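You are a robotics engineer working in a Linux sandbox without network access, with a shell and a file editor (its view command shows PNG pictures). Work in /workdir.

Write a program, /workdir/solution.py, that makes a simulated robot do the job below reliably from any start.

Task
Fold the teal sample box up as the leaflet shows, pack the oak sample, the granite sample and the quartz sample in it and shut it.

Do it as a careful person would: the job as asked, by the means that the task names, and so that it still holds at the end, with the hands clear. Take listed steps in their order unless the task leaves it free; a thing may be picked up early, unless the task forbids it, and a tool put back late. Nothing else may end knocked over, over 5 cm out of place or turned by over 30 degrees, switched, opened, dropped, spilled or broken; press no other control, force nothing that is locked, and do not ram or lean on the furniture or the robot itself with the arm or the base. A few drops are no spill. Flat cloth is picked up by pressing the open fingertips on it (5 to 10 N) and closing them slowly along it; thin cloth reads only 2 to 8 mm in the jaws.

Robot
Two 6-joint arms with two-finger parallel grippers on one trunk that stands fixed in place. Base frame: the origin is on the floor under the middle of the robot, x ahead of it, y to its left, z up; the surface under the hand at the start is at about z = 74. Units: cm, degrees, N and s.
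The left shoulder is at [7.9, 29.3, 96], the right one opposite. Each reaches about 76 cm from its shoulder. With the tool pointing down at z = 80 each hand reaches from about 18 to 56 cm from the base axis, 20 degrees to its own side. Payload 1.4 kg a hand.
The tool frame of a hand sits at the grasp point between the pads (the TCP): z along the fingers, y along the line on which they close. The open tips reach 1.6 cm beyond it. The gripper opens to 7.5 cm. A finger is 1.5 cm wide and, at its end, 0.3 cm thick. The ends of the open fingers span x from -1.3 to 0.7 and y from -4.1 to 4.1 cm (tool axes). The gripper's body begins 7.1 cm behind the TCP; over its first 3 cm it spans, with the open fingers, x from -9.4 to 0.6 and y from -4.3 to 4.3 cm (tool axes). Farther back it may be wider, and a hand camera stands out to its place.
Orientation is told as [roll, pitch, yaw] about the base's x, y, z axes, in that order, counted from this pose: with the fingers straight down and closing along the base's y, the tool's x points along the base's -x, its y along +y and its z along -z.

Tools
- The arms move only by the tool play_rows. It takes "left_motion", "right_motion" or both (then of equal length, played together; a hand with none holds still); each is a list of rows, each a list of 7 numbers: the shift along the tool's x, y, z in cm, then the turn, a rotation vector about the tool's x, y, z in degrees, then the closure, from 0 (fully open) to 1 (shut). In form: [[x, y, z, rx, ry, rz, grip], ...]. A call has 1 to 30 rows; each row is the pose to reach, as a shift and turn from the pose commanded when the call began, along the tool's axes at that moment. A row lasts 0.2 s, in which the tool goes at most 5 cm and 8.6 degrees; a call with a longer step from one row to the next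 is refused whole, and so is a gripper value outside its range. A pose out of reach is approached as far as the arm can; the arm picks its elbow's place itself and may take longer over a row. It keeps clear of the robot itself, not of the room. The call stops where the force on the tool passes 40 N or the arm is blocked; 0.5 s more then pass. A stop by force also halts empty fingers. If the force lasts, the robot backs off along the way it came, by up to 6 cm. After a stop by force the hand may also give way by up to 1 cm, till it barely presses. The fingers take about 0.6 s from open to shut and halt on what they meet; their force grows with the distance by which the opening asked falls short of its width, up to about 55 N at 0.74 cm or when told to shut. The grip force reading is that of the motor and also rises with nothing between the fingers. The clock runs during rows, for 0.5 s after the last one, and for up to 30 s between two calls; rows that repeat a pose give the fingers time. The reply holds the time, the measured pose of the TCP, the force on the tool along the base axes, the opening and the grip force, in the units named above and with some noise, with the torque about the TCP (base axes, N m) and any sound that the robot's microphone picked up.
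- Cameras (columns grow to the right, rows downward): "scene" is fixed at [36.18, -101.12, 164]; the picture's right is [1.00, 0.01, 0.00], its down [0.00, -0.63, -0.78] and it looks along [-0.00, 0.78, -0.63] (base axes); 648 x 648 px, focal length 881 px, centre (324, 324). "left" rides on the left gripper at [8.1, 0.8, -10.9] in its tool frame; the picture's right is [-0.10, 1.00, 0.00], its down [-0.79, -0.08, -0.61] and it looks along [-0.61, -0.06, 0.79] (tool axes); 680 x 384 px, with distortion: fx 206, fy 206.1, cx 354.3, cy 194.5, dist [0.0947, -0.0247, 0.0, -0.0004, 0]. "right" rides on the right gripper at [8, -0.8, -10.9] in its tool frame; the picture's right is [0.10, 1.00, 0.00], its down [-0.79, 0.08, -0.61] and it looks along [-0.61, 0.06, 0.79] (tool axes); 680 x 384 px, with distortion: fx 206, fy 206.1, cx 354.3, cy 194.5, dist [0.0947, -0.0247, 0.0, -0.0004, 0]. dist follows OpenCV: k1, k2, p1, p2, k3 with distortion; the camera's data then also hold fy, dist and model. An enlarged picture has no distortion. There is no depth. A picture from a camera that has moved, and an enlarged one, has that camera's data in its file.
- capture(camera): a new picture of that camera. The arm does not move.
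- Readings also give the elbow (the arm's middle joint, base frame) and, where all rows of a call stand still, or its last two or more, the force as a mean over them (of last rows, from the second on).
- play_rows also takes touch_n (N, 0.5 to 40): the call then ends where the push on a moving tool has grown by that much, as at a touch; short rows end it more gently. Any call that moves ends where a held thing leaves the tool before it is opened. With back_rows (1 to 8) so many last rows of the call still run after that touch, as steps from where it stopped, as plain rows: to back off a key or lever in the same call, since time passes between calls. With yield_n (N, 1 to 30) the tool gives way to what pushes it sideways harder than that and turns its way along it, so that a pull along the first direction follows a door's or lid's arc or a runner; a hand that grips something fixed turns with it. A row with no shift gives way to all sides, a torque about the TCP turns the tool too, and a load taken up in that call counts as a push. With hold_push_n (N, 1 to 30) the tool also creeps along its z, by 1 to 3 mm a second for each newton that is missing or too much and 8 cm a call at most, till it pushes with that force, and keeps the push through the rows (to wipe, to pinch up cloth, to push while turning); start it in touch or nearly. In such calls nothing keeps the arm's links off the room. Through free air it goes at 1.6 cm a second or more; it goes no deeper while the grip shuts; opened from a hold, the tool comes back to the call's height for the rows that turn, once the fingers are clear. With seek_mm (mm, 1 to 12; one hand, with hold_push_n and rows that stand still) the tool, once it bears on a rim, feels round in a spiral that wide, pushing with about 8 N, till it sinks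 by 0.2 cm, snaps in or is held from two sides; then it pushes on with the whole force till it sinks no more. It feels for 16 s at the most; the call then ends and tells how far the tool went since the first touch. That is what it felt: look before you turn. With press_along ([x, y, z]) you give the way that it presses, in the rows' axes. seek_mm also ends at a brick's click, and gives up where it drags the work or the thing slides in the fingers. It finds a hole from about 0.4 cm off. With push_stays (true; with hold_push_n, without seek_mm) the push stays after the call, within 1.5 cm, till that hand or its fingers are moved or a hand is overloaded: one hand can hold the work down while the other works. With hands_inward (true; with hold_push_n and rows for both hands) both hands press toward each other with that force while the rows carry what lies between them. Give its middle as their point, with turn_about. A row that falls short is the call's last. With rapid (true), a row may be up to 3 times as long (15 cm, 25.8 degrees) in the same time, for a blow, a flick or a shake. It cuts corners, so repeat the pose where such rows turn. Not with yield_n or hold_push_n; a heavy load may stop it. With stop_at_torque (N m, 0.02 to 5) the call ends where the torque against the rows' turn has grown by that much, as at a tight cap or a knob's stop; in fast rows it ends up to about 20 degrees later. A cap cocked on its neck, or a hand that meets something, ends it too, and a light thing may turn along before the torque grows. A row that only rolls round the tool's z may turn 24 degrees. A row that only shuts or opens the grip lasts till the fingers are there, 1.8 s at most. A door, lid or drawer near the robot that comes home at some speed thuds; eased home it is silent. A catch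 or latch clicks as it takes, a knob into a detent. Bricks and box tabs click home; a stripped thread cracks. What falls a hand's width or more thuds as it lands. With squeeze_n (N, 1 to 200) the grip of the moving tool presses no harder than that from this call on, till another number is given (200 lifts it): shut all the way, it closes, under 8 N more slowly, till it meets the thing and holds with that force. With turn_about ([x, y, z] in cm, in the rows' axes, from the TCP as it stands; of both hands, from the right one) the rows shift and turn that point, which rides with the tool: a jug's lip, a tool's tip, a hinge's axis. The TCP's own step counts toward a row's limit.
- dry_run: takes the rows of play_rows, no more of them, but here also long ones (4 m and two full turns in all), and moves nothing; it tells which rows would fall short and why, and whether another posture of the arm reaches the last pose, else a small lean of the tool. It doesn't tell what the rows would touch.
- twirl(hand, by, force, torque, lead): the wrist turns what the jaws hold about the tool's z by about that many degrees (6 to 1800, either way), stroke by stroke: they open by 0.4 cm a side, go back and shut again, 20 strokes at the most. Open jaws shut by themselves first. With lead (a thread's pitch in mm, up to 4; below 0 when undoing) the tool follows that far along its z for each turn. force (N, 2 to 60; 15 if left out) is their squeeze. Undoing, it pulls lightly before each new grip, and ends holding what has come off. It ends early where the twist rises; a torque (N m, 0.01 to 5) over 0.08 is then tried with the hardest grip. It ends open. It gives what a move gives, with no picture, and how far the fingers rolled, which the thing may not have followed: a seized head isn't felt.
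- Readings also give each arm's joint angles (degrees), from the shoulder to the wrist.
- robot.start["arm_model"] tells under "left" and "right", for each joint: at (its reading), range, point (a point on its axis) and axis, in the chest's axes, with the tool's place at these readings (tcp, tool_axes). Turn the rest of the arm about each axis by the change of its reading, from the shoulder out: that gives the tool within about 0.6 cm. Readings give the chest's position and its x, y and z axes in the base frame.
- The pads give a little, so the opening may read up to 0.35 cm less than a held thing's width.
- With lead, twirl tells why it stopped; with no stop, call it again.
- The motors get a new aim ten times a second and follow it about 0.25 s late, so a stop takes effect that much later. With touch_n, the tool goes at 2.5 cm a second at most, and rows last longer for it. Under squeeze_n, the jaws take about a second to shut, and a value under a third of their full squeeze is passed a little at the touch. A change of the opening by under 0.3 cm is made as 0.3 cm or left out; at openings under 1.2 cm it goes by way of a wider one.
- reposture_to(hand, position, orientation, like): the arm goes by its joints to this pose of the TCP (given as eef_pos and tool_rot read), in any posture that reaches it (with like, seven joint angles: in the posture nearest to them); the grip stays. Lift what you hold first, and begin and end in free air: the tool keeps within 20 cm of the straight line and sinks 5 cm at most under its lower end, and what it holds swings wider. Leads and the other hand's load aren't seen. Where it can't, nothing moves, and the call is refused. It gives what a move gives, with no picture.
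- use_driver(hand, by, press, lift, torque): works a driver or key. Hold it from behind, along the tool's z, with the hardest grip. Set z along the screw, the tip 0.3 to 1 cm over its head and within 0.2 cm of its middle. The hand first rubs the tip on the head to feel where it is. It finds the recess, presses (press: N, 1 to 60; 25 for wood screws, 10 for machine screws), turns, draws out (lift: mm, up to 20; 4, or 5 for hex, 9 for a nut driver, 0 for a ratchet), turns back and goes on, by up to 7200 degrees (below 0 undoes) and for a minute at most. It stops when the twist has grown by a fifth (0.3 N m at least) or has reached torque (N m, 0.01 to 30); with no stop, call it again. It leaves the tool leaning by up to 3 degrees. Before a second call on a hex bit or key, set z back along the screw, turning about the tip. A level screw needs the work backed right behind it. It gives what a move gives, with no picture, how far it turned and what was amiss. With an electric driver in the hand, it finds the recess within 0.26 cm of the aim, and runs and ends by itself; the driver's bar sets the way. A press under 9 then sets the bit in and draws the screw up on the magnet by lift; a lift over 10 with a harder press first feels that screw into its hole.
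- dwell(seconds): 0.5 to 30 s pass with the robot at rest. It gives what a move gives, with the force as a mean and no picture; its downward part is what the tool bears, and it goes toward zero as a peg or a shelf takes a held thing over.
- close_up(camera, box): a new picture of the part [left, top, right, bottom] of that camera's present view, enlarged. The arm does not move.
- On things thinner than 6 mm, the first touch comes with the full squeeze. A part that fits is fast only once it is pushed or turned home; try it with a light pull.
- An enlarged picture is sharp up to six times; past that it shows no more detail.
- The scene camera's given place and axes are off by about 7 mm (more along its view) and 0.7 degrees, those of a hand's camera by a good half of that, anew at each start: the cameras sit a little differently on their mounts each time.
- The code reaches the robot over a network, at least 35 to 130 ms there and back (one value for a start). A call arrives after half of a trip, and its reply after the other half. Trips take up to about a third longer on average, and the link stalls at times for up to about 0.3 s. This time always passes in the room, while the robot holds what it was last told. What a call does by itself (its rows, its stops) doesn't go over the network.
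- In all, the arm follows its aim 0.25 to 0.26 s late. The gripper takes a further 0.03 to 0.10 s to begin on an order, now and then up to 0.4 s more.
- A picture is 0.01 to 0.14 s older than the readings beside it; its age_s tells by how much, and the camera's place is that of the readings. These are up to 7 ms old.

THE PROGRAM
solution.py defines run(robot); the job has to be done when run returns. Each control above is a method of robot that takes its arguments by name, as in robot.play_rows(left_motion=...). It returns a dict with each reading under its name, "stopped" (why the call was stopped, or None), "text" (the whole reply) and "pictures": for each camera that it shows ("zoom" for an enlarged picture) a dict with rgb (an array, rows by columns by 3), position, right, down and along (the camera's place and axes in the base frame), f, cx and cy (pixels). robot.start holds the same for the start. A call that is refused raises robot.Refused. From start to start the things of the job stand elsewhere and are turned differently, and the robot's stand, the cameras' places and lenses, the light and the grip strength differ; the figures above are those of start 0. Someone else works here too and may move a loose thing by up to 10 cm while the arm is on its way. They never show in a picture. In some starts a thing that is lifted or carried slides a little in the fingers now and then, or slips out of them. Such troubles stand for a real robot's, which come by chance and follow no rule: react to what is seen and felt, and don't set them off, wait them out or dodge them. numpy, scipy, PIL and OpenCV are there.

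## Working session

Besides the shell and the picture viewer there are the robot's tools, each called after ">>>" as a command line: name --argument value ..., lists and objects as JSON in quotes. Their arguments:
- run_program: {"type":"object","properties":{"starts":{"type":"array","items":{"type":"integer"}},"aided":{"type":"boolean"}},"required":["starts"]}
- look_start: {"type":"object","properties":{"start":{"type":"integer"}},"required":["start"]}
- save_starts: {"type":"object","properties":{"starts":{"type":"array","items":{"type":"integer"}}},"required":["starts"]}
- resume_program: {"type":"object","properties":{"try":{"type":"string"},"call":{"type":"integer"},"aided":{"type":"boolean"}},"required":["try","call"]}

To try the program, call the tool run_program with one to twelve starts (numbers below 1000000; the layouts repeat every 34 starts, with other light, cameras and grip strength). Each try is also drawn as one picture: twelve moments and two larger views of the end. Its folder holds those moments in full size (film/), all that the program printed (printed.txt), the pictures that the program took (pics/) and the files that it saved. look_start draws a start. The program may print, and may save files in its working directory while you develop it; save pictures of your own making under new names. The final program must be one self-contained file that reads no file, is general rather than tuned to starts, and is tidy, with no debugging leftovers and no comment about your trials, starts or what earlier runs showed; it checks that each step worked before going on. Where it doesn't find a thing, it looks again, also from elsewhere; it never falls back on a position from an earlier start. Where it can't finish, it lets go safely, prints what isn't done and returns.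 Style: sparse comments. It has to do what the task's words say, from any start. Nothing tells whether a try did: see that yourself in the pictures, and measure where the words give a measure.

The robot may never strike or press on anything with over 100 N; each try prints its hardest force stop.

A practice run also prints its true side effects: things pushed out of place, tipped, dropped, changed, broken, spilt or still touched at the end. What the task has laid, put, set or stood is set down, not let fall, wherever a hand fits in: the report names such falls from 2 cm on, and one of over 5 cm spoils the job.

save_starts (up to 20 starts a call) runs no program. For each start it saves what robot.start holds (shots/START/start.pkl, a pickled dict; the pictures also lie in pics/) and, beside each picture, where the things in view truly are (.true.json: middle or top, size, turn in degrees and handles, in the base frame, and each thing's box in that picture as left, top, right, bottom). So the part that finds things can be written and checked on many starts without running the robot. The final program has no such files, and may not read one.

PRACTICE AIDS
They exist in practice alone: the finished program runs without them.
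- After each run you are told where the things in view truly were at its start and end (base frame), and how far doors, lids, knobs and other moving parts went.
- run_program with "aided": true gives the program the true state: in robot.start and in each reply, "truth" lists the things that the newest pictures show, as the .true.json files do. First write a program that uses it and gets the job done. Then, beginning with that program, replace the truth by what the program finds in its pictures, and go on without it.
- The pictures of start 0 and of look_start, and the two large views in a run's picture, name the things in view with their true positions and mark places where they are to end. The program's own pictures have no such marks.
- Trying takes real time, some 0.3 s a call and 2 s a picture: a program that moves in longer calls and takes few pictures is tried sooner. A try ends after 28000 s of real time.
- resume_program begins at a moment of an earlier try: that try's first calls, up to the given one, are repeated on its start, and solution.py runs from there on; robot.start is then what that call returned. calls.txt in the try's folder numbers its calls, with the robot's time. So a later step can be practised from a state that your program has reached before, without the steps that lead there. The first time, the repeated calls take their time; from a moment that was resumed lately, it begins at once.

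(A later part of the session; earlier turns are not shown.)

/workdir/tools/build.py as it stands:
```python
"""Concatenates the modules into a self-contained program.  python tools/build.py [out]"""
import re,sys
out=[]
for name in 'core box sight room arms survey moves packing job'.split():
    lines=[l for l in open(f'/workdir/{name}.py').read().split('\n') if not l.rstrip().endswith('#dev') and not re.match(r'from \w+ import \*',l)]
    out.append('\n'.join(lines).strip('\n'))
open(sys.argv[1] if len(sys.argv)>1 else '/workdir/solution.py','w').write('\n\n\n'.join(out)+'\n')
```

```bash
cd /workdir; cat packing.py
```

```text
from moves import *

# ---- Packing and shutting

SLOTS = np.array([[0, .3, 90], [-5.5, .3, 90], [5.5, .3, 90]])
LID = [{'back wall': wall, 'lid': lid} for wall, lid in [*grid(range(0, 91, 15), range(0, 91, 15)), (7, 0), (88, 80), (88, 86), (88, 95)]]


def in_room(box, poses):
    return np.c_[box.point('floor', *poses[:, :2].T)[:, :2], poses[:, 2] + box.pose[2]]


def apart(a, b):
    """From one pose of a sample to another: along it, across it, and the turn."""
    return np.abs(np.r_[((b - a) @ turn(Z, a[2]))[:2], wrap(2 * (b - a)[2]) / 2])


class Packer(Folder):
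    def support(self, box):
        """By how much the samples in the box would lie over the table, so that they cannot tip it off."""
        return in_room(box, SLOTS)[:, 0].min() - self.edge - 1

    def glance(self, arm, name, guess):
        """Where a hand that hovers over a sample sees it."""
        views = self.look(arm, placed(rectangle(9, 7, 1), guess))
        score, pose = find_sample(views, name, guess + grid(np.arange(-4, 5, 2), np.arange(-4, 5, 2), (-30, 0, 30)))
        self.log('glance %.2f' % score, name, pose, apart(guess, pose), self.robot.truth.get(name + ' sample', {}).get('centre'))  #dev
        return pose if score > .7 else None

    def check_place(self, arm, name):
        """A last look before touching a sample; from then on it has to be found again."""
        start, seen = self.loose[name], self.glance(arm, name, self.loose[name])
        if seen is not None and (apart(start, seen) < [1.2, .7, 9]).all():
            self.lost = [name]
            return self.laid.discard(name)
        self.loose[name], self.lost = (start, [name]) if seen is None else (seen, [])
        raise Trouble(f'the {name} sample is not where it was')

    def carry(self, box, name, goals, costs=0):
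        """Takes a sample by its width and sets it down in the best of the given poses."""
        start = self.loose[name]
        goal, here, there, pitch = grid(range(len(goals)), (0, 180), (0, 180), np.arange(-40, 41, 10)).T
        goals, costs = goals[goal.astype(int)], (costs + np.zeros(len(goals)))[goal.astype(int)]
        ends = np.stack([start + np.outer(here, Z), goals + np.outer(there, Z)], 1)[:, [0, 0, 1, 1]]
        R = turn(Z, ends[..., 2]) @ DOWN @ turn(Y, pitch[:, None])
        points = ends * [1, 1, 0] + np.outer(TABLE + np.array([4.5, .7, 8, .9]), Z)
        slabs = self.slabs(box, spared=[name])
        stroke = best(Stroke(arm, R, points, grip=.27, cost=np.abs(pitch) / 20 + costs, slabs=slabs) for arm in self.arms)
        yield stroke.margin
        arm, (above, pick, over, put), goal = stroke.arm, stroke.q, goals[stroke.choice]
        wide = room_gap(arm.balls(pick, 0), slabs) > 0
        self.go(arm, above, 0 if wide else .17, squeeze_n=30)
        self.settle(arm, above)
        self.check_place(arm, name)
        self.must({arm: [arm.q + pick - above]}, speed=1.5)
        self.settle(arm, pick, .35)
        self.jaws(arm, 1, 6)
        self.tell(arm, 'grip', stroke.points[1])  #dev
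        try:
            self.check_grip(arm)
            self.must({arm: [arm.raised(pick, 8)]}, speed=2, carrying=True)
            self.set_down(arm, over, put, True)
        except Trouble:
            self.jaws(arm, 1, 6)
            if arm.width > 1 and arm.tip()[2] > TABLE + 2:
                self.set_down(arm, arm.raised(pick, 8), pick)
            raise
        self.laid.add(name)
        self.jaws(arm, 0)
        seen = self.glance(arm, name, goal)
        if seen is not None:
            self.loose[name], self.lost = seen, []

    def check_grip(self, arm):
        if not 4.1 < arm.width < 4.9:
            raise Trouble('the sample is not held')

    def set_down(self, arm, over, put, check=False):
        low = arm.raised(put, 2.4)
        self.go(arm, over, speed=3, carrying=True)
        self.settle(arm, over, carrying=True)
        if check:
            self.check_grip(arm)
            self.confirm(arm)
        self.must({arm: [arm.q + low - over]}, speed=1.5, carrying=True)
        self.settle(arm, low, carrying=True)
        self.must({arm: [arm.q + arm.raised(put, -1.3) - low]}, speed=1, carrying=True)
        self.tell(arm, 'put', arm.tip(q=put))  #dev
        if check and arm.tip()[2] > arm.tip(q=put)[2] + 1.5:
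            raise Trouble('the sample does not go down')
        self.play({arm: [arm.q + arm.raised(put, -.3) - arm.raised(put, -1.3)]}, rest=0)
        self.jaws(arm, .28)
        self.must({arm: [arm.raised(put, 2), over]}, speed=2, rest=0)

    def others(self, name):
        """Points on the outlines of the other loose samples."""
        return [placed(rectangle(5, 2.3, 0), at) for other, at in self.loose.items() if other != name]

    def drag(self, box, name):
        """Draws a sample toward the middle of an arm's reach, with a fingertip on its top."""
        start, taken = self.loose[name], np.concatenate([spread_over(box)] + self.others(name))
        R, strokes, slabs = leaning([0, 20, 35, 50], 30), [], self.slabs(box, spared=[name])
        for aside in (0, -30, 30, -60, 60):
            way = heading(bearing([38, 36 * np.sign(start[1]), 0] - start) + aside)
            path = start + np.outer([0, 4, 8, 12], way)
            if path[-1, 0] > self.edge + 6 and min(sample_gap(pose, taken) for pose in path[1:]) > 1:
                strokes += [Stroke(arm, R, path * [1, 1, 0] + (TABLE + 2) * Z - .8 * way, np.outer([0, 4, 4, 4], way) - 8 * Z,
                                   cost=(tilt_of(R) / 40) ** 2 + abs(aside) / 60, slabs=slabs) for arm in self.arms]
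        yield best(strokes).margin if strokes else -1
        stroke = best(strokes)
        arm = stroke.arm
        self.go(arm, arm.raised(stroke.q[0], 2), 1)
        self.check_place(arm, name)
        self.loose[name] = np.r_[stroke.points[-1, :2], start[2]]  #dev
        self.land(arm, stroke.q[0], near=.3)
        self.tell(arm, 'landed', stroke.points[0])  #dev
        self.must({arm: stroke.command[:1]}, speed=1)
        self.tell(arm, 'pressing', stroke.points[0])  #dev
        if arm.tip()[2] < TABLE + 1:
            raise Trouble(f'the finger slid off the {name} sample')
        self.must({arm: stroke.command[1:]}, speed=1)
        self.tell(arm, 'dragged', stroke.points[-1])  #dev
        self.release(arm)

    def fetch(self, box, name, goals, costs=0):
        if next(self.carry(box, name, self.loose[name][None])) > .3:
            return self.carry(box, name, goals, costs)
        return self.drag(box, name)

    def lift_lid(self, box, top=60):
        """Lifts the lid by a wing, so that it stays far enough off the table for a finger to get under."""
        axis = box.crease('back wall')[1]
        angle = np.r_[0, np.linspace(0, top, 5), top / 2, top / 2]
        swung = box.folded({'back wall': .7 * angle, 'lid': .3 * angle})
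        leans = np.tile(np.arange(-30, 11, 10.), 2)
        R = turn(axis, leans[:, None] + angle) @ (turn(Z, box.pose[2] + np.repeat([90, 270], 5)) @ DOWN)[:, None]
        slabs = self.slabs(swung, ['lid'], WINGS)
        stroke = best(Stroke(arm, R, swung.point('lid', u, 23.5, np.array([5.3, *[1.6] * 6, 6])), grip=.55, cost=np.abs(leans + 20) / 30, slabs=slabs)
                      for arm in self.arms for u in (-9.2, 9.2))
        yield stroke.margin
        self.stirred = [LID, any_angle('left wing', 60), any_angle('right wing', 60)]
        arm, q = stroke.arm, stroke.q
        self.take_hold(arm, *q[:2], .55, 15)
        self.must({arm: q[2:6]}, speed=2, spin=5, rest=5)
        self.must({arm: q[6:7]}, speed=2, spin=5)
        self.jaws(arm, .55)
        self.must({arm: q[7:]}, speed=2, rest=0)

    def shut(self, box):
        """One hand swings the lid over and down. The other first keeps the box from sliding, then tucks the flap in behind the front wall."""
        _, axis, out, up = box.crease('back wall')
        wall = np.maximum([0, 0, 30, 50, 70, 85, 90, 90, 90, 90, 90, 90], min(box.angle['back wall'], 90))
        lid = np.maximum([0, 0, 16, 26, 30, 32, 42, 55, 65, 75, 82, 92], min(box.angle['lid'], 55))
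        swung, slope = box.folded({'back wall': wall, 'lid': lid}), wall + lid
        if box.angle['lid'] > 35:
            # A lid that has sprung open is first pushed at its hinge, or its wings would catch on the back ears
            by_edge, edge, lever = np.arange(12) < 6, 13.06, np.r_[[14] * 7, 18, [22] * 4]
        else:
            by_edge, edge, lever = slope < 60, 28.35, np.interp(slope, [60, 130], [26, 22])
        tips = np.where(by_edge[:, None], swung.point('lid', 0, edge) - 2 * Z - .3 * out, swung.point('lid', 0, lever, -.5))
        tips[0] += 2 * out
        tips[:, 2] = np.maximum(tips[:, 2], TABLE + .6)
        forces = -arc(out, up, slope)[1] * np.r_[0, 0, np.interp(slope[2:], [0, 60, 155, 165, 172, 182], [0, 1.5, 2.5, 4, 6, 14])][:, None]
        R = turn(axis, -np.interp(slope, [0, 90], [30, 20])) @ leaning([0, 15])[:, None]
        cost, slabs = 2 * np.maximum(R[:, 0, :, 0] @ out, 0) + tilt_of(R[:, -1]) / 30, self.slabs(swung, ['back wall', 'lid', 'flap', *BACK_EARS])
        swings = [Stroke(arm, R, tips + axis * s, forces, cost=cost + abs(s) / 10, slabs=slabs) for arm in self.arms for s in (-4, 0, 4)]

        flap = min(box.angle['flap'], 100)
        tucked = box.folded({'back wall': 90, 'lid': np.array([65, 65, 65, 75, 79, 79]), 'flap': np.array([flap, flap, 112, 108, 104, 104])})
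        tips = tucked.point('flap', 0, 28.35 + np.array([2.4, 2.4, 2.4, 2.2, 1.8, 1.8]), -.5) + np.outer([-2.5, 0, 0, 0, 0, -3], out)
        tips = np.r_[box.point('floor', 0, [-11.5, -8.9, -8.9], [1, .8, -.15]), tips]
        forces = np.r_[np.outer([0, 0, -7], Z), np.outer([0, 0, 3, 3, 3, 0], out)]
        tips[-1] += Z
        R = turn(axis, 30) @ leaning([0, 15])
        R = R[R[:, :, 0] @ out > -.3]
        cost = bulge(R, out, 3) + tilt_of(R) / 30
        slabs = self.slabs(tucked.folded({'lid': 75, 'flap': 108}), hanging_on('front wall') + ['lid', 'flap'])
        for passing in (25, 38, 50, 62):
            slabs += tucked.folded({'lid': np.repeat([passing, 0], [3, 6]), 'flap': flap}).slabs(spared=set(PANELS) - {'flap'})
        pairs = [(swing, Stroke(swing.arm.other, R, tips + axis * s, forces, cost=cost + abs(s) / 10, slabs=slabs,
                                avoid=[balls[8:-1] for balls in swing.swept])) for swing in swings if swing.margin > -.5 for s in (-4, 0, 4)]
        if not pairs:
            yield -1
        swing, tuck = max(pairs, key=lambda pair: pair[0].score + pair[1].score)
        yield min(swing.margin, tuck.margin, self.support(box) + 1)
        self.stirred, self.likely = [LID, any_angle('flap', 0)], LID[-3:]
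        arm, helper = swing.arm, tuck.arm
        self.go(helper, tuck.q[0], 1, squeeze_n=200)
        self.settle(helper, tuck.q[0])
        self.confirm(helper)
        self.must({helper: tuck.command[1:3]}, speed=1)
        self.go(arm, swing.q[0], 1, squeeze_n=200)
        self.settle(arm, swing.q[0], .4)
        self.must({arm: swing.command[1:9]}, speed=2)
        self.tell(arm, 'swung', swing.points[8]); self.peek()  #dev
        if arm.tip()[2] > swing.points[8, 2] + 1.5:
            self.play({arm: swing.q[7:3:-1]}, speed=2)
            raise Trouble('the lid caught on something')
        self.box = box.folded({'back wall': 90, 'lid': 60})
        self.must({helper: tuck.q[[1, 0, 3]]}, speed=2)
        self.settle(helper, tuck.q[3])
        self.must({helper: tuck.command[4:6]}, speed=1)
        self.tell(helper, 'tuck', tuck.points[5]); self.peek()  #dev
        self.lower_lid(swing, tuck, out)
        self.must({helper: [tuck.q[-1]]}, speed=1.5, rest=0)
        self.go(helper, helper.parked)
        self.must({arm: swing.command[-1:]}, speed=1)
        self.take(self.robot.dwell(seconds=12))
        self.tell(arm, 'pressed', swing.points[-1]); self.peek()  #dev
        self.release(arm, 6)

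    def lower_lid(self, swing, tuck, inward):
        """Brings lid and flap down together. If the flap lands on the front wall, lifts them again and tucks it deeper."""
        arm, helper, extra = swing.arm, tuck.arm, 0
        for depth in (.15, .65, 1.15):
            extra += np.clip(depth - (helper.tip() - tuck.points[5]) @ inward, 0, 1)
            pushed = tuck.command + helper.reach(tuck.points + extra * inward, tuck.R) - tuck.q
            for i in range(3):
                self.must({arm: [swing.command[8 + i]], helper: [pushed[5 + i]]}, speed=.6)
                self.tell(arm, 'lower', swing.points[8 + i]); self.tell(helper, 'tuck', tuck.points[5 + i])  #dev
            if arm.tip()[2] < swing.points[10, 2] + .85 or depth > 1:
                return
            self.must({arm: [swing.command[8]], helper: [pushed[5]]}, speed=.6)
```

```bash
cd /workdir; cat moves.py
```

```text
from survey import *

# ---- Folding. Each move is a generator: it plans for a given box, yields its margin, and acts when resumed.

SPOTS = {'side': (-6, -3, 0, 3, 6), 'wall': (-2, 0, 2), 'wing': (-2, 0, 2), 'flap': (-5, 0, 5)}
SPRING = {'side': .37, 'ear': .18, 'wing': .38, 'flap': .3}
HOLDING, SWEEPING, STIRRING = leaning([0, 15, 30, 42], 30), leaning([0, 8, 16, 24]), leaning([0, 12, 22], 15)
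STRADDLING = (leaning([0], 15)[:, None] @ turn(Y, np.arange(-30, 31, 10))).reshape(-1, 3, 3)
SIDES, FRONT_EARS, BACK_EARS, WINGS = ([f'left {part}', f'right {part}'] for part in ('side', 'front ear', 'back ear', 'wing'))
ROLLED = [dict(zip(('front wall', 'wall top', 'inner wall'), angles)) for angles in
          [*grid((0, 15, 30, 42, 52, 60), (0, 35), range(20, 130, 15)), (52, 50, 58), (90, 79, 101), (90, 90, 90)]]
# Rolling the front wall: the pushing fingertip's place and force (outward, upward), the opening and the lean
RAISING = [[12, -.1, 0, 0, 0, 35], [9.2, 0, -1, 0, 0, 35], [8.5, 2.6, -1, 1.2, 0, 35], [6.6, 5.2, -2.5, 1, 0, 35], [4.2, 7, -3, 0, 0, 35],
           [1.2, 7.9, -3, -.5, 0, 35], [-1.7, 7.7, -3, -1.5, 0, 35], [2, 7.9, 0, 0, 0, 35], [6.8, 6.2, 0, 0, 0, 35]]
BENDING = [[6, 3.6, 0, 0, 0, 35], [4.7, 4.7, -1.5, 1, 0, 35], [3.2, 5.7, -2.5, .5, 3, 35], [1.2, 6.4, -3, 0, 4, 35], [-.7, 6.4, -4.5, -1.5, 4, 35],
           [-1.7, 5.9, -6, -5.5, 4, 35], [-2.2, 5, -4, -9, 3.8, 35], [-2.2, 3.8, -2, -10.5, 3.3, 25]]
RISEN = [[-.9, 6.6, 0, 0, 7.5, 35], [-4.2, 6.2, -2, 0, 7.5, 35], [-5.6, 6.5, -11, 0, 7.5, 35], [-2.6, 5.6, -11, 0, 3.8, 40],
         [-2.2, 5, -10, -8, 3.6, 35], [-2.2, 3.8, -7, -10.5, 3.1, 25]]
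ROLLING = [[-2.1, 2.7, 0, -8, 2.8, 12], [-2.2, 1.2, 0, -4, 2.7, 0], [-.32, 1.2, 0, 0, 0, 0]]


def kind(name):
    return name.split()[-1]


def hanging_on(name):
    return [other for other in HINGES if name in lineage(other)]


def across_jaws(out, pitches):
    """Upright tool rotations whose jaws close along `out`, either way round."""
    return np.concatenate([turn(out, pitches) @ turn(Z, bearing(out) + yaw) @ DOWN for yaw in (-90, 90)])


def crease_moment(name, angle, start):
    """N cm: the card is springy at first and then gives."""
    return SPRING[kind(name)] * np.maximum(np.minimum(angle - start, 16 + .365 * (angle - 16)), 0)


def arc(out, up, angle):
    """The directions along a panel and off its outer face."""
    return np.outer(cosd(angle), out) + np.outer(sind(angle), up), np.outer(sind(angle), out) - np.outer(cosd(angle), up)


def any_angle(name, low=-47, high=126):
    return [{name: angle} for angle in range(low, high, 4)]


class Folder(Surveyor):
    def with_holder(self, box, strokes, spots, costs, force, slabs, rotations=HOLDING, grip=1):
        """The best stroke and a place where the other hand can hold the card down meanwhile, with their margin."""
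        found = -np.inf, -1, None, None
        for stroke in sorted((s for s in strokes if s.margin > -.5), key=lambda s: -s.score):
            arm, middle = stroke.arm, stroke.points[len(stroke.points) // 2]
            for cost, spot in sorted(zip(costs(stroke), spots), key=lambda c: c[0]):
                if stroke.score + 2 - cost < found[0] + .3 or spot[0] < self.edge + 2 or (spot - middle)[1] * arm.side > 5:
                    continue
                holder = Stroke(arm.other, rotations, [spot], -Z * force, TIP, grip, (tilt_of(rotations) / 30) ** 2 + cost, slabs, stroke.swept)
                if stroke.score + holder.score > found[0] and route(arm, arm.parked, stroke.q[0], self.slabs(box), 1, holder.swept[1], 5)[0] > .2:
                    found = stroke.score + holder.score, min(stroke.margin, holder.margin), stroke, holder
        return found[1:]

    def land(self, arm, q, grip=1, near=.25, sink=.5, check=False, **options):
        """Brings a hand down on the card or the table without skidding."""
        above = arm.raised(q, 1.5)
        self.go(arm, above, grip, **{'squeeze_n': 200, **options})
        if check:
            self.confirm(arm)
        self.settle(arm, above, 2 * near)
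        close = arm.raised(q, .5)
        self.must({arm: [arm.q + close - above]}, speed=1)
        self.settle(arm, close, near)
        self.must({arm: [arm.q + arm.raised(q, -sink) - close]}, speed=1)

    def hold(self, holder):
        self.land(holder.arm, holder.q[0], holder.grip, .5, check=True)
        self.press(holder)

    def press(self, holder):
        arm = self.holder = holder.arm
        if not any(self.play({arm: holder.q + share * (holder.command - holder.q)}, speed=1.5) for share in (1, .8, .65)):
            raise Trouble('the box cannot be held')
        self.tell(arm, 'hold', holder.points[0])  #dev

    def crease(self, box, name, top=58, squeeze=22):
        """Starts a fold: one finger holds the card down behind the crease while the other lifts the cut edge."""
        middle, axis, out, _ = box.crease(name)
        length, fold, pitches, force = PANELS[name][3], np.linspace(0, top, 6), np.arange(-25, 26, 5.), -27 * Z - 7 * out

        def rolling(R, width):
            """Tool rotations and the inner fingertip's place on the tool, as the jaws roll over it."""
            span = np.c_[width - length + length * cosd(fold), length * sind(fold)]
            span, R = np.r_[[7.5 * heading(-2.3)[:2]], span], R[..., None, :, :]
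            tips = TIP - X * np.clip(8 * R[..., 2, :1], -.6, .6) + Y * (np.sign(R[..., 1] @ -out) * (norm(span) / 2 + .1))[..., None]
            return turn(axis, bearing(span)) @ R, tips

        def on_table(spot):
            return min(spot[0], spot[0] + 7.7 * out[0]) - self.edge - 1

        def cost(arm, spot):
            reach = (spot - arm.shoulder) * [1, 1, 0]
            stretched = max(reach @ out - 15, 0) * max(norm(reach) - 41, 0) / 200
            return np.tile(np.abs(pitches), 2) / 25 + norm(spot - middle) / 12 + 3 * max(1 - on_table(spot), 0) + stretched
        spots = [middle + axis * s - out * (6.95 - length) + Z * CARD / 2 for s in SPOTS[kind(name)]]
        spots = [spot for spot in spots if on_table(spot) > -.3]
        if not spots:
            yield -1
        (R, fingers), slabs = rolling(across_jaws(out, pitches), 6.8), self.slabs(box, spared=hanging_on(name))
        steps, inward = [0, 0, *range(7)], np.r_[1.5, 1.5, [0] * 7][:, None]
        R, fingers = R[:, steps], fingers[:, steps] + inward * (out @ R[:, steps])
        stroke = best(Stroke(arm, R, spot + inward * out, [force * Z] + [force] * 8, fingers, .05, cost(arm, spot), slabs)
                      for arm in self.arms for spot in spots)
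        arm, spot = stroke.arm, stroke.points[-1]
        yield min(stroke.margin, on_table(spot))
        self.stirred, finger = [any_angle(name, 0, 60)], fingers[stroke.choice, 2]
        self.land(arm, stroke.q[0], 0, .15, check=True, squeeze_n=squeeze)
        self.tell(arm, 'landed', arm.tip(finger) - spot)  #dev
        lever = 1.6 - .7 * out @ heading(arm.q[0]) + np.clip(self.lever.setdefault((name, arm.name), 0), -1.6, 1.6)
        self.must({arm: [arm.loaded(stroke.q[0], spot + out * lever, force * Z)]}, speed=1)
        self.bear(arm, arm.tip(finger) + out * lever, force)
        self.tell(arm, 'bear', arm.tip(finger) - spot, arm.tip(finger * [1, -1, 1]) - spot - out * 7.7, 'cop', (100*arm.torque+np.cross(Z*1.6,arm.force)) @ axis / max(arm.force[2], 1))  #dev
        self.jaws(arm, 1, 8, squeeze_n=squeeze)
        self.tell(arm, 'clamp', self.reply[arm.name + '_grasp_force'])  #dev
        if arm.width < length + .6:
            self.lever[name, arm.name] += -.8 if arm.width > length - 1 else .8
            raise Trouble('a finger slid')
        R, fingers = rolling(arm.forward(arm.now)[1], arm.width)
        spot = arm.tip(fingers[1])
        self.play({arm: arm.loaded(arm.reach(spot, R, fingers), spot, force)[2:]}, rest=1)
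        self.tell(arm, 'rolled')  #dev
        self.lever[name, arm.name] += .5 * (out @ heading(arm.q[0]) < .3)
        self.release(arm, 4, 0)

    def sweep(self, box, name, top, dwell=1):
        """Bends a started fold far over with one finger, so that it springs back to about upright."""
        middle, axis, out, up = box.crease(name)
        length, start = PANELS[name][3], box.angle[name]
        angle = np.array([start, *[a for a in range(30, 165, 15) if start + 5 < a < top - 5], top])
        (along, face), overlap = arc(out, up, angle), np.interp(angle, [45, 90, 120, 150], [.9, 1.4, 1.4, 1])
        radius = length - overlap
        tips = np.where((angle < 90)[:, None], along * length - np.outer(overlap, up) + out * .5, along * radius[:, None] + face * .45)
        tips[:, 2] = np.maximum(tips[:, 2] * (angle != start if start < 55 else 1), -.1)
        slope = np.interp(angle, [60, 90, 170], [10, -5, -88])
        moment = crease_moment(name, angle, start) * np.interp(angle, [135, 150, 160], [1, 1.8, 4.4] if kind(name) == 'side' else [1, 1.2, 1.5])
        forces = (moment / np.where(angle < 90, length, radius) / sind(angle + slope))[:, None] * arc(-out, up, slope)[0]
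        tips, forces, angle = np.r_[tips[:1] + out * 1.3, tips], np.r_[[0 * Z], forces], np.r_[start, angle]
        lean = -np.degrees(np.arcsin(SWEEPING[:, :, 2] @ out))
        usable = (SWEEPING[:, :, 0] @ out < .25) & (lean > -3)
        R, cost, slabs = SWEEPING[usable], np.abs(lean[usable] - 14) / 20, self.slabs(box.folded({name: angle}), hanging_on(name))
        strokes = [Stroke(arm, R, middle + axis * s + tips, forces, cost=cost + tilt_of(R) / 50 + abs(s) / 10, slabs=slabs)
                   for arm in self.arms for s in SPOTS[kind(name)]]
        parent = PANELS[name][0]
        spots = box.point(parent, *grid((-6, -2, 2, 6), (-4, 0, 4) if parent == 'floor' else (15, 18, 21, 24, 26.5)).T, CARD / 2)
        spots = spots[(spots - middle) @ out < -length - 3]
        margin, stroke, holder = self.with_holder(box, strokes, spots, lambda stroke: ((spots - stroke.points[0]) @ axis / 8) ** 2, 19,
                                                  self.slabs(box) + box.folded({name: top}).slabs())
        yield margin
        self.stirred, self.likely = [any_angle(name, 0)] + [any_angle(ear) for ear in hanging_on(name)[1:]], [{name: .57 * top}]
        arm = stroke.arm
        self.hold(holder)
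        self.land(arm, stroke.q[0], near=.35, sink=.2)
        self.tell(arm, 'down', stroke.points[0])  #dev
        self.push_over(stroke, name, angle)
        self.tell(arm, 'swept', stroke.points[-1], -forces[-1])  #dev
        self.take(self.robot.dwell(seconds=dwell))
        back = [arm.raised(q, .5) for q in stroke.q[angle >= 100][::-1]]
        self.play({arm: back + [arm.raised(back[-1], 4)]}, speed=2, rest=0)
        self.release(holder.arm)

    def push_over(self, stroke, name, angle):
        """Follows the panel in stages: a finger that ran ahead would slip off its edge, one that trailed would slide down to the crease."""
        middle, _, out, up = self.box.crease(name)
        arm, (along, face), extra, first = stroke.arm, arc(out, up, angle), np.zeros(2), 1
        fading = np.interp(angle, [135, 160], [1, .3])[:, None]

        def command():
            return stroke.command + fading * (arm.reach(stroke.points - extra[0] * face - extra[1] * along, stroke.R) - stroke.q)
        for i in np.flatnonzero(angle >= 90):
            for _ in range(4):
                self.must({arm: command()[min(first, i):i + 1]}, speed=1.5, rest=0)
                behind, radius, first = (arm.tip() - middle) @ face[i] - .45, (arm.tip() - middle) @ along[i], i + 1
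                error = np.array([behind, radius - (stroke.points[i] - middle) @ along[i]])
                self.tell(arm, 'gate', angle[i], error)  #dev
                if radius < 1:
                    raise Trouble('the finger slid down to the crease')
                if (error < [.3, .6]).all() or angle[i] > 135:
                    break
                extra += np.clip(error + [.3, 0], 0, 1.2)

    def tuck_ear(self, box, name, top, dwell=1):
        """One hand pushes the ear well past the corner. The other holds the box; a side that is still loose, upright, so that the ear clears the floor."""
        side = PANELS[name][0]
        upright = box.folded({side: 89})
        middle, axis, out, up = upright.crease(name)
        start, radius = box.angle[name], 4.
        angle = np.r_[start, np.linspace(start, top, 8)]
        along, face = arc(out, up, angle)
        tips = middle + along * radius + face * np.r_[1.35, [.15] * 8][:, None]
        tips[:, 2] = TABLE + 2.2
        forces = -face * (crease_moment(name, angle, start) * np.interp(angle, [130, 160], [1, 1.7]) / radius)[:, None]
        R = np.concatenate([STIRRING[:, None] @ turn(Z, -np.sign(axis[2]) * share * (angle - start)) for share in (0, .25, .5)])
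        proud = bulge(R, -face, 2.6)
        R, proud = R[proud.max(-1) < 2], proud[proud.max(-1) < 2]
        strokes = [Stroke(arm, R, tips + face * proud[..., None], forces, cost=tilt_of(R[:, 0]) / 40 + proud.mean(-1),
                          slabs=self.slabs(upright, spared=[name])) for arm in self.arms]
        foot, hinge, outward, _ = box.crease(side)
        if name in FRONT_EARS:
            spots, rotations = foot + np.outer([0, 3, 6], -out) + 2.4 * Z, turn(hinge, -1) @ across_jaws(outward, np.arange(-45, 46, 7.5))
            hold = spots, lambda stroke: [0, 0, 0], 14, self.slabs(box, spared=[side]), rotations, .5
        else:
            spots = box.point('floor', *grid((-4, 0, 4), (-1, 3, 7, 12, 17)).T, CARD / 2)
            hold = spots, lambda stroke: norm(spots - middle) / 12, 20, self.slabs(box) + box.folded({name: 90}).slabs(), STRADDLING, 0
        margin, stroke, holder = self.with_holder(box, strokes, *hold)
        yield margin
        self.stirred, self.likely = [any_angle(name)], [{name: 92}, {name: 102}]
        arm, helper, held = stroke.arm, holder.arm, holder.q[0]
        if name in FRONT_EARS:
            self.take_hold(helper, helper.raised(held, 3.6), held, .5)
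            self.press(holder)
        else:
            self.hold(holder)
        self.go(arm, stroke.q[0], 1, squeeze_n=200)
        self.settle(arm, stroke.q[0], .4)
        self.must({arm: stroke.command[1:]}, speed=1.5, rest=0)
        self.tell(arm, 'swept', stroke.points[-1], -forces[-1]); self.tell(helper, 'hold'); self.peek(name, 7)  #dev
        self.take(self.robot.dwell(seconds=dwell))
        back = stroke.q[angle > 65][::-1]
        self.play({arm: [*back, arm.raised(back[-1], 5)]}, speed=2, rest=0)
        if name in FRONT_EARS:
            tipped = turn(hinge, 4)
            self.play({helper: [helper.reach(foot + tipped @ (helper.tip() - foot), tipped @ holder.R[0])]})
        self.release(helper, 4, holder.grip)

    def take_hold(self, arm, above, q, grip, squeeze=25):
        """Comes down over a raised panel and takes it between the fingers."""
        self.go(arm, above, grip, squeeze_n=squeeze)
        self.settle(arm, above)
        self.confirm(arm)
        self.must({arm: [arm.q + q - above]}, speed=1.5)
        self.settle(arm, q, .7)
        self.jaws(arm, 1, 6)
        self.tell(arm, 'grip', arm.tip(q=q))  #dev
        if arm.width < .1:
            raise Trouble('the fingers missed the card')

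    def slide(self, box, name, goal=None, angle=None):
        """Takes a raised panel between the fingers, which sets it to their angle, and slides the box to a new pose."""
        lift, goal = (0, box.pose) if goal is None else (.7, goal)
        angle = angle or max(box.angle[name], 50)
        half = np.clip(PANELS[name][3] * sind(abs(angle - box.angle[name])) + .7, 1.9, 3.75)
        radius, grip = max(2.2, ((half + .3) * cosd(angle) + .2) / sind(angle)), 1 - half / 3.75
        pitches, poses = np.arange(-30, 31, 10.), np.linspace(box.pose, goal, 5)[[0, 0, 1, 2, 3, 4, 4]]
        middle, axis, out, up = box.moved([0, 0, 0]).crease(name)
        R = turn(Z, poses[:, 2]) @ (turn(axis, angle - 90) @ across_jaws(out, pitches))[:, None]
        tips = middle + np.outer(radius + np.r_[3.3, [0] * 5, 3.3], arc(out, up, angle)[0]) + np.outer([0, 0, 1, 1, 1, .3, 0], Z * lift)
        slabs = self.slabs(box, spared=PANELS)
        near = [(placed(centre[None], poses)[:, 0], turn(Z, poses[:, 2]) @ axes, size, which)
                for centre, axes, size, which in box.moved([0, 0, 0]).slabs(spared=[name])]
        stroke = best(Stroke(arm, R, placed((tips + axis * s)[:, None], poses)[:, 0], grip=grip, slabs=slabs + near,
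                             cost=np.tile(np.abs(pitches), 2) / 30 + abs(s) / 15) for arm in self.arms for s in SPOTS[kind(name)])
        yield stroke.margin
        self.stirred = [any_angle(name, 0)]
        arm, q = stroke.arm, stroke.q
        self.take_hold(arm, *q[:2], grip)
        self.box, self.lever = box.moved(goal), {}
        self.must({arm: q[2:6]}, speed=2, spin=4)
        self.settle(arm, q[5], .4)
        self.jaws(arm, grip)
        self.play({arm: [q[6]]}, speed=2, rest=0)

    def roll(self, box):
        """Raises the front wall by its far edge, rolls the inner wall over the ears, and pinches the two together."""
        middle, axis, out, up = box.crease('front wall')
        risen, flat = box.angle['wall top'] + box.angle['inner wall'] > 65, box.angle['front wall'] < 30
        way = np.array((RISEN if risen else RAISING * int(flat) + BENDING) + ROLLING)
        slabs, strokes = self.slabs(box, spared=hanging_on('front wall') + FRONT_EARS), []
        for arm, s, pitch in product(self.arms, (0, -3.5, 3.5), np.arange(-30, 31, 15.)):
            R = turn(axis, -way[:, 5]) @ across_jaws(out, [pitch])[:, None]
            pusher = TIP + Y * (np.sign(R[..., 1] @ -out) * way[:, 4] / 2)[..., None]
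            points = middle + axis * s + way[:, :2] @ [out, up]
            strokes.append(Stroke(arm, R, points, way[:, 2:4] @ [out, up], pusher, .3, abs(pitch) / 30 + abs(s) / 12, slabs))
        spots = box.point('floor', *grid((-4, 0, 4), (1, 4, 7, 11)).T, CARD / 2)
        margin, stroke, holder = self.with_holder(box, strokes, spots, lambda stroke: norm(spots - middle) / 20, 16 + 5 * risen, self.slabs(box))
        yield margin
        self.stirred, self.likely, self.clicked, self.pressed = [ROLLED], ROLLED[-3:], False, False
        arm, grips = stroke.arm, 1 - way[:, 4] / 7.5
        self.hold(holder)
        self.land(arm, stroke.q[0], grips[0], .35, .2)
        first = len(RAISING) * int(flat and not risen)
        if first:
            self.must({arm: stroke.command[1:first + 1]}, speed=1.5)
            self.tell(arm, 'raised', (arm.tip() - arm.tip(q=stroke.q[first])) @ np.c_[out, up, axis]); self.peek()  #dev
        self.settle(arm, stroke.q[first], .25)
        self.must({arm: stroke.command[first + 1:-1]}, grips[first + 1:-1], speed=1, spin=3)
        self.tell(arm, 'rolled', arm.tip() - arm.tip(q=stroke.q[-2])); self.peek()  #dev
        if arm.tip()[2] > TABLE + 3.6:
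            raise Trouble('the fingers did not get down beside the front wall')
        self.pinch(arm, *stroke.q[-2:], grips[-2])
        self.ease(arm)
        self.must({arm: [arm.loaded(arm.now, arm.tip(), -24 * Z)]}, speed=.5, rest=4)
        self.tell(arm, 'seated', self.reply.get('heard')); self.peek()  #dev
        self.release(arm, 7, .3)
        self.release(holder.arm)

    def pinch(self, arm, wide, shut, grip):
        """Lets the creases set, then shuts the jaws low on the wall, where they can force the tabs along the floor."""
        for lower in (0, .3, .5):
            self.settle(arm, arm.raised(wide, -lower), .4)
            self.take(self.robot.dwell(seconds=8))
            self.tell(arm, 'low', arm.tip() - arm.tip(q=wide)); self.peek()  #dev
            self.must({arm: [arm.now + shut - wide]}, 1, speed=1, rest=7)
            self.tell(arm, 'pinch'); self.peek()  #dev
            if .7 < arm.width < 1.15:
                return
            self.play({arm: [arm.q + wide - shut]}, grip, speed=1)
        raise Trouble('the inner wall did not come down')

    def ease(self, arm):
        """Only under a light pinch can the inner wall slide down, so that its tabs enter the slots."""
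        pinched = arm.width
        for _ in range(3):
            for grip, squeeze in ((1, 15), (1, 8), (1 - (pinched + .07) / 7.5, 200)):
                self.jaws(arm, grip, 6, squeeze_n=squeeze)
                self.tell(arm, 'eased', self.reply[arm.name + '_grasp_force'])  #dev
                if self.reply[arm.name + '_grasp_force'] < 12.5 and arm.width < pinched + .135:
                    return
            self.jaws(arm, .8, squeeze_n=200)
            self.jaws(arm, 1, 6)

    def latch(self, box):
        """Presses the doubled front wall home, with the fingertips' length across it."""
        middle, axis, out, _ = box.crease('front wall')
        roll, pitch, yaw = grid(range(-24, 25, 12), (-12, 0, 12), (-25, 0, 25, 155, 180, 205)).T
        R = turn(out, roll) @ turn(axis, pitch) @ turn(Z, bearing(out) + yaw) @ DOWN
        slabs = self.slabs(box.folded(ROLLED[-1]), hanging_on('front wall') + SIDES, FRONT_EARS)
        cost = (roll / 30) ** 2 + (pitch / 15) ** 2
        stroke = best(Stroke(arm, R, [middle + axis * s - out * .5 + 5.3 * Z], -26 * Z, cost=cost + abs(s) / 10, slabs=slabs)
                      for arm in self.arms for s in (0, -4, 4))
        yield min(stroke.margin, stroke.points[0, 0] - self.edge)
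        self.stirred, self.likely = [ROLLED], ROLLED[-3:]
        arm, q, spot = stroke.arm, stroke.q[0], stroke.points[0]
        self.land(arm, arm.raised(q, .3), near=.12, check=True)
        self.tell(arm, 'landed', spot)  #dev
        for force in (14, 22, 29):
            self.must({arm: [arm.loaded(q, spot, -Z * force)]}, speed=1)
            self.tell(arm, 'latch', spot, self.reply.get('heard')); self.peek()  #dev
            if arm.tip()[2] < spot[2] - 2:
                raise Trouble('the finger missed the top of the wall')
        self.pressed = True
        self.release(arm)
```

```bash
cd /workdir; (timeout 200 python mock.py 11 | tail -2); python tools/build.py scratch/clean.py; python -m pyflakes scratch/clean.py 2>&1 | head -30; grep -nE 'self\.(log|tell|peek|mark|seen)\b|truth' scratch/clean.py
```

```text
11 ok 46s cr-ls cr-rs sw-rs carry-granite (39,0,-202) sw-ls tu-lfe carry-quartz (38,0,-172) tu-rfe cr-iw ro- tu-rbe (38,0,-182) tu-lbe cr-rw sw-rw cr-lw sw-lw cr-f sw-f carry-oak carry-granite carry-quartz li- sh-
python3.13: No module named pyflakes
```

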